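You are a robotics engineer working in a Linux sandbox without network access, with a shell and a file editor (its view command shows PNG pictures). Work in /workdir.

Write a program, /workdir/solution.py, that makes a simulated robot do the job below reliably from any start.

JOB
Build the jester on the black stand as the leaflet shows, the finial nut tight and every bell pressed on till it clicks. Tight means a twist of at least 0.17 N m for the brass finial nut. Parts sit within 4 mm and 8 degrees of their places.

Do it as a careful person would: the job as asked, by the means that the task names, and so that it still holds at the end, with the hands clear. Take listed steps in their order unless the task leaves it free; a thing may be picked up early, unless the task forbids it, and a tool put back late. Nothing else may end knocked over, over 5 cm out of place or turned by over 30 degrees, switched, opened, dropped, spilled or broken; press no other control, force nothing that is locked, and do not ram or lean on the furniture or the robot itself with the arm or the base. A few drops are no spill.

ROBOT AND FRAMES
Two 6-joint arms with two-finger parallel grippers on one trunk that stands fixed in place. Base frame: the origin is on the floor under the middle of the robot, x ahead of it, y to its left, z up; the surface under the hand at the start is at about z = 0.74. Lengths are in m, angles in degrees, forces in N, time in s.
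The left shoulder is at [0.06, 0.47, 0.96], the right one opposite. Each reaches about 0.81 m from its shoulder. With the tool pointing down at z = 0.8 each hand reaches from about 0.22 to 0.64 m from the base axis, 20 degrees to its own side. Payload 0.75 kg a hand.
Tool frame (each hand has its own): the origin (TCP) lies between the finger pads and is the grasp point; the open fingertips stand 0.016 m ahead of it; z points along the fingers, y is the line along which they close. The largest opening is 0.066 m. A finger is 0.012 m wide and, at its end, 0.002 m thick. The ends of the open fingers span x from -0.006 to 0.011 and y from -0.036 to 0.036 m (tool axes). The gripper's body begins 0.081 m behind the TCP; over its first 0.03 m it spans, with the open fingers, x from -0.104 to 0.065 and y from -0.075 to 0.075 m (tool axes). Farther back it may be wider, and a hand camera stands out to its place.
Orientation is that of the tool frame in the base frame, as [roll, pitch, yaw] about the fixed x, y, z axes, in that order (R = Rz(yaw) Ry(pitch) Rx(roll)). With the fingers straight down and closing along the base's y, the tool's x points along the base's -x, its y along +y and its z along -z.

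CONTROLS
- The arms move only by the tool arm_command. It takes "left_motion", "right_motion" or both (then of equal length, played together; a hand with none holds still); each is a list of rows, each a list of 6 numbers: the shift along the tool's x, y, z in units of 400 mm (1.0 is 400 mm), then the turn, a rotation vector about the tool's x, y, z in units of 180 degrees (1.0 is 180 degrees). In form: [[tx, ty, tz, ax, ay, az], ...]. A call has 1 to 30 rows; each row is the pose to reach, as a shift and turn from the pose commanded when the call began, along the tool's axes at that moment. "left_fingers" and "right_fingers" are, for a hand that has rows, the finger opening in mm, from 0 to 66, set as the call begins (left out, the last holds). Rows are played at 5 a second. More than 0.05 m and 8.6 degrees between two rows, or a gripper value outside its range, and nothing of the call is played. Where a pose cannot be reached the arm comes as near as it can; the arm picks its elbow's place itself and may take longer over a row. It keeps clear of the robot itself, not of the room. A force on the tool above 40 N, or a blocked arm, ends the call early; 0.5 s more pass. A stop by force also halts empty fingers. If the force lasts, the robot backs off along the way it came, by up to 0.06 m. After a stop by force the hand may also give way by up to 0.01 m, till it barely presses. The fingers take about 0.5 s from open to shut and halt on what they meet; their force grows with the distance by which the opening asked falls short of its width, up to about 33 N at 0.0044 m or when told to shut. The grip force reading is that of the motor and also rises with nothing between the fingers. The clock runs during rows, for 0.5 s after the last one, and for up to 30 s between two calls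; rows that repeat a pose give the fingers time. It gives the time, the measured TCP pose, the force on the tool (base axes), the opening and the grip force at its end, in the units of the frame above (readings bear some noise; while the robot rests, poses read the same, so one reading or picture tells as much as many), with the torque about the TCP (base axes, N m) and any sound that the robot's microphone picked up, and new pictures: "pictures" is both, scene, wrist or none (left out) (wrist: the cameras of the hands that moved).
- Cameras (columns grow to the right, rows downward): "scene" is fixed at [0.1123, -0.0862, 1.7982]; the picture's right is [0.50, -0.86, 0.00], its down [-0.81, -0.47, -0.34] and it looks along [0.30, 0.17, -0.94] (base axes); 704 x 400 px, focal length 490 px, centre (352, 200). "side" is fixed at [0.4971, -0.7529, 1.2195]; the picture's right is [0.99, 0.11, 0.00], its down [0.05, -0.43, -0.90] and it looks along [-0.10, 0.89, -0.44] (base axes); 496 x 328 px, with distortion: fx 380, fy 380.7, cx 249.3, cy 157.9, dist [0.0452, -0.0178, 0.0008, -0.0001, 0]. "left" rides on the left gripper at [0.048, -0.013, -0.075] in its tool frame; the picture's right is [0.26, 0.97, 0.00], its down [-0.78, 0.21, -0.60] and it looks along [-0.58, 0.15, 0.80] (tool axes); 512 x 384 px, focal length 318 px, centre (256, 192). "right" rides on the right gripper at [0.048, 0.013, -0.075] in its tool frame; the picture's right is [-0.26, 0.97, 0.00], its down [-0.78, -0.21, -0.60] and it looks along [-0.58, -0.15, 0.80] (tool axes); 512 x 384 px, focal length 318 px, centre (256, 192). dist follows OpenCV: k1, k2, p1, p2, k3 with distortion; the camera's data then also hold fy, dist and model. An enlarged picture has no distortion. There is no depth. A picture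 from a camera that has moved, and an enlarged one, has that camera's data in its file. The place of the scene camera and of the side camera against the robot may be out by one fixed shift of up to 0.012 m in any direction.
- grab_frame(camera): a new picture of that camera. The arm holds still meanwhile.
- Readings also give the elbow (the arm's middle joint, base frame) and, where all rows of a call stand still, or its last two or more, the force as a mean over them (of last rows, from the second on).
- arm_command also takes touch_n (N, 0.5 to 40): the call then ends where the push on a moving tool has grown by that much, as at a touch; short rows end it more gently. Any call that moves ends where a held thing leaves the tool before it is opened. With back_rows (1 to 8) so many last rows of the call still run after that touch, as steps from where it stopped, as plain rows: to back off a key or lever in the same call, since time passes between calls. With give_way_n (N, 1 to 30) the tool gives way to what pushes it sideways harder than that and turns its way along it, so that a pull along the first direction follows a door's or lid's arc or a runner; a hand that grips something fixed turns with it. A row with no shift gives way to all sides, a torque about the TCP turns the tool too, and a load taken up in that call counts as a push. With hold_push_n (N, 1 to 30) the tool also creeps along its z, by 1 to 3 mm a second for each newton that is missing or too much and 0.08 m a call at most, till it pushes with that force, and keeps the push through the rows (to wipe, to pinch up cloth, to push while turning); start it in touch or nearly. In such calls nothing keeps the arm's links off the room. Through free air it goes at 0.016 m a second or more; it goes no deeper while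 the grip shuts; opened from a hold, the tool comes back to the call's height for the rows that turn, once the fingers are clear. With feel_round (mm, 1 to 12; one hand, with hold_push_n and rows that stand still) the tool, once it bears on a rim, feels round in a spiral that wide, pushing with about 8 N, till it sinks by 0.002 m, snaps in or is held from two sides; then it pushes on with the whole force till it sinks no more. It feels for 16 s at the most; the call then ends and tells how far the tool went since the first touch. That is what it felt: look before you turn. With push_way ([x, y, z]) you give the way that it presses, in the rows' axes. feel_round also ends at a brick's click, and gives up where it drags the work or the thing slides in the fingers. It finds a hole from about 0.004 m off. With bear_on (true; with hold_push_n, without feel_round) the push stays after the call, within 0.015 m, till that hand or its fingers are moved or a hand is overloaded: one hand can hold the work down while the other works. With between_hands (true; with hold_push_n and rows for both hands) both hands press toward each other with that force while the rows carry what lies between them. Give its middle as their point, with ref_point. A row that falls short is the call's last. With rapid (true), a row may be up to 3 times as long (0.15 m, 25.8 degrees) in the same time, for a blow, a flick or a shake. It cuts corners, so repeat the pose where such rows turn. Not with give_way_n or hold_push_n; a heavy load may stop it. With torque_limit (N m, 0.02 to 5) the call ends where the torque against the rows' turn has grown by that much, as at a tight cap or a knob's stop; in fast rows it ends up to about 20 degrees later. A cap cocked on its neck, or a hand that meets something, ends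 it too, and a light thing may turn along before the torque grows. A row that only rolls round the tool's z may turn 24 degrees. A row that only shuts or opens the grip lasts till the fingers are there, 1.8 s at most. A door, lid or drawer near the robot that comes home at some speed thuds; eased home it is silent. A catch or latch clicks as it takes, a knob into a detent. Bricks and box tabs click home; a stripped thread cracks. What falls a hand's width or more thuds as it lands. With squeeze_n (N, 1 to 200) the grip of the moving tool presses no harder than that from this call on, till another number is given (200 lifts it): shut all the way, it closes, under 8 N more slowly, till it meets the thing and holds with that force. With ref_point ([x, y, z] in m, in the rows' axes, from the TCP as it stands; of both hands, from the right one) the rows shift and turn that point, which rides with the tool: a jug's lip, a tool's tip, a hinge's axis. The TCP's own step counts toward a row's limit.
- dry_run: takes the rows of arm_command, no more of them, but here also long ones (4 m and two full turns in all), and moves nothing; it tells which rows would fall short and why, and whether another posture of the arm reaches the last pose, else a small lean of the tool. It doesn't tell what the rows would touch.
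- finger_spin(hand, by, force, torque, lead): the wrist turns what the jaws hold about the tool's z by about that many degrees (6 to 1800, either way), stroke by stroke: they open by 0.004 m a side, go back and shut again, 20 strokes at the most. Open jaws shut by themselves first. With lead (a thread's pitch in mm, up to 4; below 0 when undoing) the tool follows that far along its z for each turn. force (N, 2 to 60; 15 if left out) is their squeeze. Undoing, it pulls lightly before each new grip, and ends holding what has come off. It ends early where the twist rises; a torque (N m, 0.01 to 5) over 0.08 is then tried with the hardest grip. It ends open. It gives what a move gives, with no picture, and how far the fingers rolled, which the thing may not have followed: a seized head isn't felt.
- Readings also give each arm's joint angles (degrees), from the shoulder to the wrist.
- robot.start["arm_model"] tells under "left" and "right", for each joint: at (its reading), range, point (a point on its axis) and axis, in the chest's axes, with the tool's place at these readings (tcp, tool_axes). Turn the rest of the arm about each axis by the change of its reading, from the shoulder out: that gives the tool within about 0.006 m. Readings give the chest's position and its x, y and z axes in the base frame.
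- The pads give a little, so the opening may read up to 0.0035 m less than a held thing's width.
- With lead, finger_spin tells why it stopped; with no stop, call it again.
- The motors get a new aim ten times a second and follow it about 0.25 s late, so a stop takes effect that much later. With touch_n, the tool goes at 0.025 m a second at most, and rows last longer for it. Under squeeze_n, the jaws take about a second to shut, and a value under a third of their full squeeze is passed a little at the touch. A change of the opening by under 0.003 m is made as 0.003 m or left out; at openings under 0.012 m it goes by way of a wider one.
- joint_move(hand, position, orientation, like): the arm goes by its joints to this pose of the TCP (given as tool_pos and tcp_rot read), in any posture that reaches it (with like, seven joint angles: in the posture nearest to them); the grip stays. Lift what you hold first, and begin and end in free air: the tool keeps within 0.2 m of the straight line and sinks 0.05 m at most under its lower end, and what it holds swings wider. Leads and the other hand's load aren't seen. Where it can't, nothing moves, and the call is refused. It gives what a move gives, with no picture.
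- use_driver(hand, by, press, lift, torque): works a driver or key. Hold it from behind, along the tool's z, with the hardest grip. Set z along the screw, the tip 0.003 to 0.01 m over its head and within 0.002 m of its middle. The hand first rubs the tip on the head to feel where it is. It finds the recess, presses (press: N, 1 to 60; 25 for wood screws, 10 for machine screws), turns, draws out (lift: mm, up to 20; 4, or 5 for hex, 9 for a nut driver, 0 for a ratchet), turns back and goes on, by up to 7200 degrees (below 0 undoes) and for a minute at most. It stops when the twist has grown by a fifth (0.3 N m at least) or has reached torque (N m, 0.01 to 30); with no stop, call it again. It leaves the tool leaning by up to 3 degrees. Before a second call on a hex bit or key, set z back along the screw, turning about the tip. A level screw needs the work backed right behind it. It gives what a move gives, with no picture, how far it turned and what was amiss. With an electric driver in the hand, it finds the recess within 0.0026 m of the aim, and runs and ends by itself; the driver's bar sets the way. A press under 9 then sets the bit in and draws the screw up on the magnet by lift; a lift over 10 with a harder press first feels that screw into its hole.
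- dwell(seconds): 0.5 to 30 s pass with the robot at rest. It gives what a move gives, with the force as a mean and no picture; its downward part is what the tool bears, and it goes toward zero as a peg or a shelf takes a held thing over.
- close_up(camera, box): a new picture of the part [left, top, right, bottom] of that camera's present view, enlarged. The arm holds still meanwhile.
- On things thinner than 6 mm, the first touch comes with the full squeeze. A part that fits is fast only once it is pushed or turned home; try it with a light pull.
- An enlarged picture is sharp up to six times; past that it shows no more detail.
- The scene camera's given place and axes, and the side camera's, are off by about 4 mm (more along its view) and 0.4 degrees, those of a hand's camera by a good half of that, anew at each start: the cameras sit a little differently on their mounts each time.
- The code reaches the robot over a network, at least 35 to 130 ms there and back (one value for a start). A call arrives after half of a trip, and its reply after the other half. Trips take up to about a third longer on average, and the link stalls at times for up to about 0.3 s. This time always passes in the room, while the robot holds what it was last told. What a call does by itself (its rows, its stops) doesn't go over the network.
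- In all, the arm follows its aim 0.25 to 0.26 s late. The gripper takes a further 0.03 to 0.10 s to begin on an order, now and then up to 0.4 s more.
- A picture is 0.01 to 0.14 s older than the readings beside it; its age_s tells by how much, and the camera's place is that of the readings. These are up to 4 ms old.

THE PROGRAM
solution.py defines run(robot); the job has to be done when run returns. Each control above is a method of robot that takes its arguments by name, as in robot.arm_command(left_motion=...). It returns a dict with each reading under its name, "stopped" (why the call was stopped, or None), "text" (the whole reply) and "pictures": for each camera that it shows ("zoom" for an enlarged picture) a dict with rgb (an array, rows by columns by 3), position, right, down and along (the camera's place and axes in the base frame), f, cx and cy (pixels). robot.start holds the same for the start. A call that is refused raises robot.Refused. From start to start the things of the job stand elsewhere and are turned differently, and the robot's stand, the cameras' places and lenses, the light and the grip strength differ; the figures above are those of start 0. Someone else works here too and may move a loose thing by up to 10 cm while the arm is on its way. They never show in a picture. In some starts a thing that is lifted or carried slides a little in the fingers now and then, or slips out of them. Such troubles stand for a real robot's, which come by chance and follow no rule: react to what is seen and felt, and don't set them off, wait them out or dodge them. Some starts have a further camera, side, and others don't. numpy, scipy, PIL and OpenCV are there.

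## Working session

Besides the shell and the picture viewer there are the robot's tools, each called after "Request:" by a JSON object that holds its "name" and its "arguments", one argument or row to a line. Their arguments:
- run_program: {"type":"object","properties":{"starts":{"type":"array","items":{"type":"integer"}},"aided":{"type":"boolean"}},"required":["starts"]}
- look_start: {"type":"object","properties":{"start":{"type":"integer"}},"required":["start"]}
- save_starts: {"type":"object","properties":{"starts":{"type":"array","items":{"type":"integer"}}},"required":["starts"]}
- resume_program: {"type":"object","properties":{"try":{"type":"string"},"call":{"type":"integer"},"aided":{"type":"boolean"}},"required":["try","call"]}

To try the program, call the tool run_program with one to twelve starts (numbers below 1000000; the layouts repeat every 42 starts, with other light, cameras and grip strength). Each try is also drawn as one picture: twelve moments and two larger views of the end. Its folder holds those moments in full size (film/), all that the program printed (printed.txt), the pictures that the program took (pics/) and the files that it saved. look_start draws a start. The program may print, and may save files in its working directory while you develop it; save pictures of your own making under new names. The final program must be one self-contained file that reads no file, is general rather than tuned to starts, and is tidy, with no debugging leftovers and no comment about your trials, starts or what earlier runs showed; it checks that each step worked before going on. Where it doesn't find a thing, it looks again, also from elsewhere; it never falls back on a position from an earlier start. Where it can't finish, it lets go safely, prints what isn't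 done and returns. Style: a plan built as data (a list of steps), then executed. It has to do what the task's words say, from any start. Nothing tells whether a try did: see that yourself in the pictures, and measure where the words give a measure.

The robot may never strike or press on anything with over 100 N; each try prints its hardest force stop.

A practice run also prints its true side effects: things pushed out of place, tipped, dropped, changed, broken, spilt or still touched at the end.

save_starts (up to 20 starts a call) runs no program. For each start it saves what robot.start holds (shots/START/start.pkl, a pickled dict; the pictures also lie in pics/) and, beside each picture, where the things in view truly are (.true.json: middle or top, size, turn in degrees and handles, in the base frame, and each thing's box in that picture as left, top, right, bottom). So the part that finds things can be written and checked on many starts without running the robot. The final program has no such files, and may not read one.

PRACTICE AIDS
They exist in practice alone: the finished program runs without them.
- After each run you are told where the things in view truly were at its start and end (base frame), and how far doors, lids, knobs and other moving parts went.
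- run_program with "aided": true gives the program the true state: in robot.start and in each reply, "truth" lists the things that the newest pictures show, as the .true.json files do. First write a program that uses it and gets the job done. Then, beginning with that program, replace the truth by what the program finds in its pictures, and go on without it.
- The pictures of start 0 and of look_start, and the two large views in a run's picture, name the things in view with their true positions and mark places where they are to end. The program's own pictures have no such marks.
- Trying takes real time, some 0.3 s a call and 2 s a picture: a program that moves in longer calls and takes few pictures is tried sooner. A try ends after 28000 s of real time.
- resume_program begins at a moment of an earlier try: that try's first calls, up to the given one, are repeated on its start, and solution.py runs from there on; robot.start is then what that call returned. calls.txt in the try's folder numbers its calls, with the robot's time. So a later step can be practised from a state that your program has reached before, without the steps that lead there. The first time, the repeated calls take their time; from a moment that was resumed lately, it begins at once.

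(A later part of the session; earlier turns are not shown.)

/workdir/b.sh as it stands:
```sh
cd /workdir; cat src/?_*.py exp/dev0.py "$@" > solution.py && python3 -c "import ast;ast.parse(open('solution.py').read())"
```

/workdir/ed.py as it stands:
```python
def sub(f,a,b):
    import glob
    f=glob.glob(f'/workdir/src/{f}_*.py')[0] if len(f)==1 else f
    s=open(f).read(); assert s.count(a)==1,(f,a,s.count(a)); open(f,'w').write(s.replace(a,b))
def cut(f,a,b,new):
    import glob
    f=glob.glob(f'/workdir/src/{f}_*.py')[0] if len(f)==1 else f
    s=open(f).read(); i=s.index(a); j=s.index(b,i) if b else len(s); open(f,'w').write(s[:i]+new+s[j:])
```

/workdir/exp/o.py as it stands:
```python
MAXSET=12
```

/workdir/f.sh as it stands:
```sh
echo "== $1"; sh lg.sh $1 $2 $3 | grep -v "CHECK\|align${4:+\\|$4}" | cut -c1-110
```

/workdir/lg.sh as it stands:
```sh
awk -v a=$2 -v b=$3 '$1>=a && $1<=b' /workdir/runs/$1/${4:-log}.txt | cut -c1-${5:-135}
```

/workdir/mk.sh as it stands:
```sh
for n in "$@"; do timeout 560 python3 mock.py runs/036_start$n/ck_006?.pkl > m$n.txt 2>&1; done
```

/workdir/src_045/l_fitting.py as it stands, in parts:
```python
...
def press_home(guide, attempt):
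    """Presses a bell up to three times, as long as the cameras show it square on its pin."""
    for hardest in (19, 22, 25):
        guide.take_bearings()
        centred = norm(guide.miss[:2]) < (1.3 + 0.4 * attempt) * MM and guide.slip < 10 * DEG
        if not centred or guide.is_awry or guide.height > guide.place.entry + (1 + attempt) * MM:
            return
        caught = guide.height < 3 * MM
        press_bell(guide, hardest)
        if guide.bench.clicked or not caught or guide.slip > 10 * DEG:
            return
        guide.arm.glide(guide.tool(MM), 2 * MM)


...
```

```bash
cd /workdir && sh f.sh 045_start23 1415 1470 | cut -c1-100;  sh f.sh 045_start23 1640 1660 | cut -c1-100; sh ar.sh 045_start23 1450 1465 | cut -c1-170; cat src/c_chain.py | sed -n 1,119p
```

```text
== 045_start23
1416    grip1 0.51 [-0.4 -0.2 -0.1 -2.6 -0.4 -18.9] w 15.6 #225
1423    grip1 0.58 [-0.2 -0.0 0.2 -0.1 0.2 -0.5] w 15.6 #226
1429    grip2 0.56 [-0.0 -0.0 0.0 0.1 0.1 -0.1] w 15.6 #227
1429    take_bearings red horn 0.50 [0.4 0.2 -0.6 0.0 -0.0 -0.3] #228
1429    take_bearings red horn 0.53 [-0.2 -1.0 -1.0 -0.8 2.2 -2.6] #229
1429    bearings [-0.3 0.6 16.7] slip 0 vantages 1
1432    sink [0.3 -0.2 8.1] -> [0.5 -0.5 1.0] True F [8.3 15.7 4.1] lean 8
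1433    grip1 0.53 [-0.0 0.0 0.1 -0.5 0.8 -0.2] w 15.6 #230
1435    grip2 0.51 [-0.1 -0.0 -0.1 0.3 -0.5 -0.0] w 15.6 #231
1435    take_bearings red horn 0.69 [0.0 -0.7 -0.0 -0.0 0.0 -0.0] #232
1435    take_bearings red horn 0.71 [-0.2 -0.7 -0.2 -0.1 0.9 -0.8] #233
1435    bearings [0.2 0.5 0.8] slip 1 vantages 1
1436     push [0.4 3.1 -6.9] [0.7 -0.2 -0.2] F [7.5 11.1 8.0]
1437     push [0.6 4.4 -9.9] [-0.3 -0.1 -0.1] F [4.0 5.0 7.7]
1438    grip1 0.52 [0.1 0.0 0.1 -0.2 0.5 -0.0] w 15.6 #234
1439     push [0.8 5.7 -12.9] [0.0 -0.2 -0.2] F [6.2 8.1 12.5]
1440    grip1 0.52 [-0.0 0.0 0.0 -0.0 0.0 -0.0] w 15.6 #235
1441     push [1.0 7.0 -15.8] [0.0 -0.3 -0.3] F [5.7 6.6 14.5]
1442    grip1 0.54 [-0.0 0.0 0.1 -0.1 -0.0 -0.0] w 15.6 #236
1443     push [1.2 8.3 -18.8] [0.3 -0.1 0.3] F [5.0 3.1 17.3]
1444    grip1 0.54 [0.0 -0.0 -0.1 0.1 0.0 0.0] w 15.6 #237
1446    grip1 0.53 [0.0 0.0 0.0 -0.1 0.2 -0.1] w 15.6 #238
1448    grip2 0.49 [-0.0 -0.0 -0.0 0.4 -0.3 -0.0] w 15.6 #239
1448    take_bearings red horn 0.67 [0.4 -1.2 -0.9 0.0 -0.0 -0.7] #240
1448    take_bearings red horn 0.69 [-0.1 -0.1 -0.3 1.1 0.6 -0.6] #241
1448    bearings [0.3 0.3 0.5] slip 1 vantages 1
1449     push [0.5 3.0 -6.9] [0.8 -0.1 0.1] F [6.5 10.2 8.7]
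1450     push [0.7 4.4 -9.9] [-1.5 -0.5 -0.1] F [2.0 1.0 6.0]
1451    grip1 0.52 [-0.0 0.0 0.0 -0.3 0.1 0.0] w 15.6 #242
1452     push [0.9 5.7 -12.9] [1.8 -0.3 0.2] F [6.3 7.8 12.5]
1453    grip1 0.52 [0.1 0.0 -0.1 -0.1 0.2 0.0] w 15.6 #243
1454     push [1.1 7.0 -15.8] [-1.8 -0.6 -0.3] F [-2.4 -8.2 6.6]
1455    grip1 0.53 [-0.0 -0.0 0.0 0.0 -0.1 -0.1] w 15.6 #244
1456     push [1.3 8.3 -18.8] [2.1 0.3 0.0] F [4.7 3.6 16.6]
1457    grip1 0.53 [0.1 -0.0 -0.2 0.1 0.2 0.1] w 15.6 #245
1458     push [1.5 9.6 -21.8] [-2.0 0.1 0.3] F [-5.5 -14.8 8.7]
1459    grip1 0.53 [-0.1 0.0 0.1 -0.1 -0.2 -0.1] w 15.6 #246
1461    grip1 0.51 [-0.0 0.0 0.0 -0.1 -0.2 -0.1] w 15.6 #247
1463    grip2 0.48 [0.1 -0.1 0.0 0.3 -0.3 -0.0] w 15.6 #248
1463    take_bearings red horn 0.66 [0.2 -0.3 -0.2 0.0 -0.0 -1.1] #249
1463    take_bearings red horn 0.69 [-0.2 0.7 0.4 1.1 0.3 -0.9] #250
1463    bearings [0.1 0.2 0.6] slip 1 vantages 1
1464     push [0.5 3.0 -6.9] [0.4 0.1 0.1] F [6.2 10.6 8.3]
1465     push [0.8 4.3 -9.9] [-0.3 0.1 -0.1] F [5.4 7.7 8.8]
1466    grip1 0.52 [-0.1 0.0 0.0 -0.2 0.4 0.0] w 15.6 #251
1467     push [1.0 5.6 -12.9] [-0.6 -0.6 -0.0] F [-1.2 -4.6 3.5]
1468    grip1 0.51 [0.0 0.0 -0.0 -0.2 0.1 -0.0] w 15.6 #252
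1469     push [1.2 6.9 -15.8] [0.6 0.7 0.3] F [3.0 2.0 10.5]
1470    grip1 0.53 [0.0 -0.0 0.0 0.1 -0.0 0.0] w 15.6 #253
== 045_start23
1640    sink [0.1 -0.0 8.5] -> [1.4 -0.8 2.0] True F [7.5 12.9 3.4] lean 9
1641    grip1 0.54 [0.1 0.0 -0.0 -0.3 0.7 -0.1] w 15.6 #348
1643    grip2 0.52 [-0.0 -0.0 -0.0 0.2 -0.3 -0.1] w 15.6 #349
1643    take_bearings red horn 0.57 [0.2 -0.3 0.6 -0.0 0.0 0.6] #350
1643    take_bearings red horn 0.65 [-1.4 0.7 1.5 1.2 2.3 -0.2] #351
1643    bearings [0.3 -0.4 1.5] slip 2 vantages 1
1644     push [0.4 3.1 -6.9] [0.4 0.5 -1.1] F [7.3 11.5 7.3]
1645     push [0.5 4.3 -9.9] [-0.5 -0.1 -0.3] F [3.2 4.3 7.6]
1646    grip1 0.53 [0.0 -0.0 0.0 -0.0 0.2 -0.0] w 15.6 #352
1647     push [0.7 5.5 -12.9] [0.6 -0.5 -0.1] F [6.4 8.2 12.1]
1648    grip1 0.53 [0.0 -0.0 -0.0 0.0 0.0 0.0] w 15.6 #353
1649     push [0.9 7.0 -15.8] [0.1 -0.3 0.1] F [5.5 5.9 14.2]
1650    grip1 0.53 [-0.0 0.0 -0.0 -0.1 0.0 -0.1] w 15.6 #354
1651     push [1.0 8.3 -18.8] [0.4 -0.1 0.2] F [3.4 1.2 14.6]
1652    grip1 0.53 [-0.0 -0.0 -0.0 0.0 -0.1 0.0] w 15.6 #355
1654    grip1 0.53 [-0.0 0.0 0.0 0.0 0.0 -0.0] w 15.6 #356
1656    grip2 0.50 [-0.0 -0.0 0.0 0.3 -0.1 -0.0] w 15.6 #357
1656    take_bearings red horn 0.61 [0.4 -1.5 -1.0 -0.0 -0.0 -0.5] #358
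1656    take_bearings red horn 0.69 [-1.2 -0.8 -0.3 0.8 2.7 -1.9] #359
1656    bearings [0.4 -0.0 0.5] slip 2 vantages 1
1657     push [0.4 3.1 -6.9] [0.4 0.2 0.1] F [6.1 9.6 8.0]
1658     push [0.6 4.4 -9.9] [-1.8 -0.9 0.1] F [-2.2 -5.8 0.2]
1659    grip1 0.53 [-0.0 0.0 -0.0 -0.3 -0.3 0.0] w 15.6 #360
1660     push [0.8 5.7 -12.9] [2.0 0.6 -0.0] F [5.8 7.2 12.4]

1450 r q [60.04 36.55 52.32 -8.44 86.61 69.10] tip [355.0 -17.1 958.8] F [2.0 1.0 6.0] w 15.6 | exert goal-q [-0.11 0.67 -1.22 0.20 0.90 -0.33] tipgoal [355.8 -16.4 958.9
1452 r q [60.09 36.22 52.99 -8.92 85.74 70.11] tip [356.6 -16.9 958.7] F [6.3 7.8 12.5] w 15.6 | exert goal-q [0.20 0.28 -0.42 -0.29 0.43 -0.17] tipgoal [355.8 -16.4 958.
1454 r q [60.05 36.23 52.96 -8.36 86.04 69.35] tip [354.6 -17.0 958.4] F [-2.4 -8.2 6.6] w 15.6 | exert goal-q [-0.05 0.99 -1.81 -0.06 1.43 -0.42] tipgoal [355.8 -16.4 95
1456 r q [60.25 35.89 53.67 -9.21 85.00 70.33] tip [356.4 -16.3 958.3] F [4.7 3.6 16.6] w 15.6 | exert goal-q [0.14 0.40 -0.69 -0.24 0.79 -0.07] tipgoal [355.9 -16.4 958.
1458 r q [60.25 35.95 53.45 -8.57 85.51 69.79] tip [353.8 -16.1 958.6] F [-5.5 -14.8 8.7] w 15.6 | exert goal-q [-0.14 0.96 -1.63 -0.16 1.35 -0.44] tipgoal [355.8 -16.4 9
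1460 r q [60.29 37.19 51.18 -8.99 87.66 70.28] tip [354.9 -16.6 959.0] F [-1.6 -2.7 3.2] w 15.6 | glide goal-q [-0.12 -0.20 0.31 0.13 -0.34 -0.17] tipgoal [355.5 -16.9 95
1464 r q [60.31 36.74 52.05 -9.15 86.79 70.47] tip [355.3 -16.6 958.8] F [6.2 10.6 8.3] w 15.6 | exert goal-q [-0.04 0.39 -0.68 0.18 0.73 -0.17] tipgoal [354.9 -16.8 958.
1465 r q [60.26 36.69 52.13 -8.92 86.72 70.42] tip [355.0 -16.5 958.7] F [5.4 7.7 8.8] w 15.6 | exert goal-q [-0.05 0.66 -1.21 0.10 1.21 -0.35] tipgoal [354.9 -16.8 958.8


# ---------------------------------------------------------------- kinematics

JOINT_AXES = np.array([Z, Y, Y, X, Y, X])
TOOL_AXES = axes(-Z, Y, X, np.zeros(3))
JOINT_LIMITS = np.array([[-170, -95, 22, -165, 14, -168], [170, 67, 170, 165, 121, 168]]) * DEG
GRACE = 3 * DEG


class Chain:
    """An arm's geometry: as its motors read it, and as it truly is once calibrated."""

    def __init__(self, model, chest, mount):
        points = np.array(model['point'])
        self.shoulder = points[1] + chest
        self.upper, self.fore = norm(points[3] - points[1]), norm(points[5] - points[3])
        self.hand = norm(model['tcp'] - points[5])
        self.ranges = (np.delete(model['range'], 2, 0) + [0.4, -0.4]).T * DEG
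        rise = points[3] - points[1]
        self.crook = np.arctan2(dot(np.cross(Z, rise), model['axis'][1]), rise[2]) - model['at'][1] * DEG
        self.links = np.array([shift(self.shoulder), np.eye(4),
                               shift(carry(turn(Y, self.crook), self.upper * Z)) @ turn(Y, -np.pi / 2),
                               shift(self.fore * X), np.eye(4), np.eye(4)])
        self.last_link = shift(self.hand * X) @ TOOL_AXES
        self.mount = self.true_mount = mount
        self.assume(np.zeros((7, 6)))
        doubt = np.tile([1 * MM] * 3 + [0.15 * DEG] * 3, (7, 1))
        doubt[:6, 3:] += JOINT_AXES * np.array([[1], [1], [1], [3], [3], [4]]) * DEG
        doubt[0] = [15 * MM, 15 * MM, 5 * MM, 0.5 * DEG, 0.5 * DEG, 1.5 * DEG]
        doubt[6] = [2.5 * MM] * 3 + [0.25 * DEG] * 3
        self.doubt = doubt.ravel()
        self.covariance = np.diag(self.doubt ** 2)

    def assume(self, errors):
        """Takes these shifts and turns of the six links and of the camera for the true ones."""
        flaws = frame(errors[:, 3:], errors[:, :3])
        self.errors, self.true_links, self.lens = errors, self.links @ flaws[:6], self.true_mount @ flaws[6]

    def fix_camera(self, mount):
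        self.true_mount = mount
        self.doubt[-6:] = [0.4 * MM] * 3 + [0.1 * DEG] * 3
        self.assume(np.r_[self.errors[:6], np.zeros((1, 6))])

    def frames(self, q, true=True):
        """The frame before each joint, then the tool's."""
        out, pose = [], np.eye(4)
        turns = frame(q[..., None] * JOINT_AXES)
        for k, link in enumerate(self.true_links if true else self.links):
            out.append(pose @ link)
            pose = out[k] @ turns[..., k, :, :]
        return out + [pose @ self.last_link]

    def tool(self, q, true=True):
        return self.frames(q, true)[6]

    def jacobian(self, q, point=(0, 0, 0)):
        """Shift and turn, for each joint, of a point that rides with the tool."""
        frames = self.frames(q)
        ways = np.array([swing(f, axis) for f, axis in zip(frames, JOINT_AXES)])
        arms = carry(frames[6], point) - origin(np.array(frames[:6]))
        return np.vstack([np.cross(ways, arms).T, ways.T])

    def read_joints(self, pose):
        """Joint angles at which the motors read this tool pose; elbow up and wrist bent down."""
        wrist = origin(pose) - self.hand * pose[..., :3, 2] - self.shoulder
        far = norm(wrist, axis=-1)
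        bend = np.arccos(np.clip((far ** 2 - self.upper ** 2 - self.fore ** 2) / (2 * self.upper * self.fore), -1, 1))
        lean = np.arccos(wrist[..., 2] / far) - np.arctan2(self.fore * np.sin(bend),
                                                           self.upper + self.fore * np.cos(bend))
        waist = azimuth(wrist)
        r = turn(Y, np.pi / 2 - lean - bend) @ turn(Z, -waist) @ pose @ TOOL_AXES.T
        return np.stack([waist, lean - self.crook, bend + self.crook, np.arctan2(r[..., 1, 0], -r[..., 2, 0]),
                         np.arccos(np.clip(r[..., 0, 0], -1, 1)), np.arctan2(r[..., 0, 1], r[..., 0, 2])], -1)

    def joints(self, pose, rounds=3):
        """Joint angles that truly bring the tool to this pose."""
        q = self.read_joints(pose)
        for _ in range(rounds):
            q = self.read_joints(pose @ inverse(self.tool(q)) @ self.tool(q, true=False))
        return q

    def predict(self, q):
        """The camera's true pose, and how it depends on the errors."""
        frames = self.frames(q)
        camera = frames[6] @ self.lens
        blocks = []
        for f in frames[:6] + [camera]:
            ways = np.broadcast_to(swing(f, np.eye(3)), camera[..., :3, :3].shape)
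            blocks.append(np.block([[ways, 0 * ways], [np.cross(ways, origin(camera - f)[..., None, :]), ways]]))
        return camera, np.concatenate(blocks, -2).swapaxes(-1, -2)

    def calibrate(self, sightings):
        """Fits the errors to (joint angles, camera pose seen, its covariance); returns each one's misfit."""
        q, seen, covariances = map(np.array, zip(*sightings))
        weights = np.linalg.inv(covariances + READING_NOISE)
        for wariness in (0, 0, 0.05, 0.05):
            cameras, slopes = self.predict(q)
            offs = gap(cameras, seen)
            misfits = np.einsum('ni,nij,nj->n', offs, weights, offs)
            weighted = slopes.swapaxes(1, 2) @ weights / (1 + wariness * misfits)[:, None, None]
            self.covariance = np.linalg.inv(np.diag(self.doubt ** -2.) + (weighted @ slopes).sum(0))
            pull = np.einsum('nij,nj->i', weighted, offs) - self.errors.ravel() / self.doubt ** 2
            self.assume(self.errors + (self.covariance @ pull).reshape(7, 6))
        return misfits


READING_NOISE = spread(0.25 * MM, 0.05)


def leeway(q):
    """How far the nearest joint is from its limit."""
    return np.minimum(q - JOINT_LIMITS[0], JOINT_LIMITS[1] - q).min(-1)


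def strain(q, grace=0.):
    """How awkward a posture is; infinite where it lies beyond the limits by more than the grace."""
    cost = (42 * DEG / q[..., 2]) ** 5 + (q[..., 3] / 1.6) ** 2 + (q[..., 5] / 2.8) ** 2 + np.exp(-leeway(q) / (12 * DEG))
    return np.where(leeway(q) > -grace, cost, np.inf)
```

```bash
cd /workdir && python3 q21.py silver 'runs/045*' | sort | grep -v "n0 click" | cut -c1-170;  python3 q21.py silver 'runs/045*' | grep -c "n0 click"; sh f.sh 045_start22 2100 2120 | cut -c1-100; sh f.sh 045_start31 125 230 'press\|sink\|bearings\|follow_host\|sight_host\|grip[23]\|follow_rack' | cut -c1-100;  sh f.sh 045_start30 1625 1720 'press\|sink\|bearings\|follow_host\|sight_host\|grip[23]\|follow_rack' | cut -c1-100
```

```text
045_22    258 n0 fail  y.in -0.95 z.in  0.12 yz  0.00 xz -0.40 h 1.2 miss 0.4 last 19:(0.8 -4.8) pitch -0 -0 -0 9 3 roll 2
045_22    303 n1 fail  y.in -0.97 z.in  0.16 yz -0.10 xz -0.31 h 1.6 miss 0.4 last 19:(1.5 -5.6) pitch -2 -0 -0 -1 1 roll 0
045_22    340 n2 fail  y.in -0.95 z.in  0.09 yz -0.01 xz -0.26 h 1.2 miss 0.2 last 19:(1.0 -5.0) pitch -2 -0 -0 -0 1 roll 1
045_22    353 n3 fail  y.in -0.95 z.in  0.08 yz -0.00 xz -0.24 h 1.4 miss 0.3 last 22:(2.0 -7.9) pitch -1 -0 -0 -0 -3 -1 roll -2
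045_22    368 n4 click y.in -0.95 z.in  0.07 yz -0.02 xz -0.18 h 1.2 miss 0.3 last 25:(1.0 -9.2) pitch -1 -0 -0 -0 0 roll -0
045_26    176 n0 fail  y.in  1.00 z.in  0.02 yz  0.00 xz -0.47 h 1.6 miss 0.6 last 19:(1.2 -9.1) pitch -2 -0 -5 -1 -3 roll 1
045_27    185 n0 fail  y.in  1.00 z.in -0.01 yz -0.00 xz -0.50 h 1.3 miss 0.1 last 19:(-0.9 -5.2) pitch -0 0 0 0 -1 roll -1
045_27    198 n1 fail  y.in  1.00 z.in  0.06 yz  0.02 xz -0.52 h -0.4 miss 1.1 last 7:(-0.3 -2.5) pitch  roll 0
045_28    252 n0 fail  y.in -0.81 z.in  0.14 yz  0.02 xz -0.25 h 2.1 miss 0.5 last 19:(-0.6 -5.9) pitch -2 -0 -0 0 -1 roll 1
045_28    265 n1 fail  y.in -0.82 z.in  0.18 yz -0.01 xz -0.30 h 0.1 miss 0.1 last 7:(0.1 -2.0) pitch  roll 0
045_30    220 n0 fail  y.in -1.00 z.in  0.04 yz -0.01 xz -0.49 h 1.2 miss 0.8 last 19:(1.0 -5.8) pitch -0 -0 0 3 0 roll 0
045_30    233 n1 click y.in -1.00 z.in  0.03 yz -0.00 xz -0.51 h 1.6 miss 0.5 last 22:(1.4 -8.3) pitch -0 -0 -0 2 roll 0
045_30    449 n0 fail  y.in  1.00 z.in -0.06 yz -0.01 xz -0.68 h 1.6 miss 0.7 last 16:(2.0 -8.3) pitch -0 -9 -0 7 roll -1
44
== 045_start22
2101    grip2 0.49 [0.0 -0.0 -0.1 -0.1 -0.7 0.2] w 15.4 #350
2101    take_bearings green horn 0.35 [-0.1 -0.0 0.3 -0.0 -0.0 -0.3] #351
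2101    take_bearings green horn 0.36 [1.2 0.4 0.7 0.5 -0.8 -0.9] #352
2101    bearings [-0.2 -0.2 1.4] slip 0 vantages 1
2102     push [0.1 3.1 -6.9] [-0.8 -0.7 -1.6] F [0.5 -4.0 10.3]
2103     push [0.2 4.4 -9.9] [-0.5 -0.1 0.1] F [-5.5 2.5 11.3]
2104    grip1 0.58 [-0.1 -0.0 0.1 0.5 1.1 -0.9] w 15.4 #353
2105     push [0.3 5.7 -12.8] [0.2 0.1 -2.2] F [3.1 -11.4 17.1]
2106    grip1 0.61 [-1.3 -0.0 -1.4 -0.5 2.0 -1.1] w 15.4 #354
2107     push [0.3 7.0 -15.8] [0.1 1.8 -2.9] F [3.1 -12.7 19.6]
2108    grip1 0.59 [-1.3 -0.1 -3.6 -1.2 -0.4 -4.2] w 15.3 #355
2110    grip1 0.59 [-0.5 0.1 0.2 0.2 -0.9 0.4] w 15.3 #356
2112    grip2 0.49 [-0.2 0.0 0.1 -0.0 -0.9 0.5] w 15.3 #357
2112    take_bearings green horn 0.34 [1.2 -0.2 0.0 0.0 -0.0 0.1] #358
2112    take_bearings green horn 0.36 [2.1 0.7 0.7 0.9 -0.6 -0.3] #359
2112    bearings [-0.0 -0.1 1.8] slip 2 vantages 1
2116    grip1 0.60 [-0.1 -0.0 0.2 0.1 0.3 -0.0] w 15.3 #360
2118    grip2 0.53 [-0.0 0.0 -0.1 -0.1 -0.6 0.2] w 15.3 #361
2118    take_bearings green horn 0.36 [-1.4 0.5 -0.1 -0.0 -0.0 -1.2] #362
2118    take_bearings green horn 0.38 [-0.0 1.2 0.5 0.7 -1.8 -0.4] #363
2118    bearings [0.3 -2.7 13.4] slip 2 vantages 1
2118 Setback: the gold bell does not click
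2118   free_hands
== 045_start31
 125 Done: put the ruff on the post
 125 FIT silver bell t 240 real 278
 135    inspect silver bell 0.51 [391.0 -289.0 761.3] moved 3.5 tilt 0 #13
 144   take right silver bell cost 2.8 w 19/29 lean 45 tilt 0 [-0.2 0.3 11.9]
 149    reach_for silver bell 0.46 [-0.0 -0.3 0.0 -0.9 -0.8 -0.0] #16
 154    shut w 17.5 [-1.3 -0.0 -0.8]
 157    grip1 0.50 [0.4 0.3 0.2 -23.7 -2.7 -27.0] w 17.5 #17
 157 Setback: the silver bell cannot be seated as it is held
 157   free_hands
 162    grip1 0.51 [0.1 0.0 -0.0 0.3 0.3 1.1] w 17.5 #18
 162   set_down
 169 FIT silver bell t 303 real 338
 178    inspect silver bell 0.46 [288.0 -36.9 761.1] moved 1.7 tilt 0 #19
 189   take left silver bell cost 0.5 w 19/29 lean 23 tilt 0 [0.1 -0.4 11.1]
 194    reach_for silver bell 0.42 [0.2 -0.3 -0.0 0.3 0.1 0.0] #22
 202    shut w 17.5 [0.4 0.0 0.0]
 205    grip1 0.47 [-0.1 0.5 0.5 -16.6 0.4 -39.7] w 17.5 #23
 212    grip1 0.46 [-0.1 0.0 0.3 0.0 0.3 -0.3] w 17.5 #24
 226    grip1 0.49 [0.2 0.0 -0.2 -0.1 0.6 -0.1] w 17.5 #28
== 045_start30
1627    grip1 0.46 [-0.7 0.2 -0.4 0.1 1.6 0.1] w 16.2 #290
1627   hand_over
1630    grip1 0.54 [0.1 -0.0 0.2 0.6 0.9 -0.2] w 16.2 #291
1630   take left red horn cost 0.5 w 13/22 lean 34 tilt 3 [21.9 -0.2 37.9]
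1636    reach_for red horn 0.63 [-1.0 1.3 0.7 -0.1 0.1 0.0] #292
1640    shut w 13.2 [0.5 -0.0 0.8]
1643    grip1 0.59 [0.2 -0.2 0.7 -0.8 -0.0 -0.7] w 13.2 #293
1651    grip1 0.56 [0.1 -0.1 0.4 0.1 0.5 0.2] w 13.2 #294
1672    grip1 0.55 [0.0 0.2 1.1 7.7 -6.3 -3.0] w 13.2 #298
1678 Setback: the red horn cannot be seated as it is held
1678   free_hands
1683    grip1 0.54 [0.1 -0.0 0.1 -0.2 0.3 -0.0] w 13.2 #302
1683   set_down
1694 FIT red horn t 2972 real 3213
1705    inspect red horn 0.58 [341.0 -138.3 757.0] moved 5.8 tilt 59 #303
1716   take left red horn cost 0.5 w 13/22 lean 40 tilt 11 [22.0 -0.1 37.8]
```

```bash
cd /workdir && python3 - <<'EOF'
from ed import *
sub('l','for hardest in (19, 22, 25):','for hardest in (19, 25, 31):')
EOF
sh b.sh exp/trace.py exp/o.py; sh mk.sh 3; tail -n 8 m3.txt | cut -c1-200
```

```text
  r gold bell lean 37 put lean 45 cross 0.00 leeway 27 witness az 116 el 26 d 0.16
  r gold bell lean 23 put lean 30 cross 0.22 leeway 24 witness az 108 el 34 d 0.21
  r gold bell lean 10 SET DOWN at [328. -66. 759.] 
  l gold bell lean 15 put lean 15 cross 0.00 leeway 46 witness az -93 el 21 d 0.21
  l gold bell lean 3 put lean 8 cross 0.00 leeway 37 witness az -98 el 15 d 0.16Done: press the gold bells on the horns

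calls 1251 116s
```

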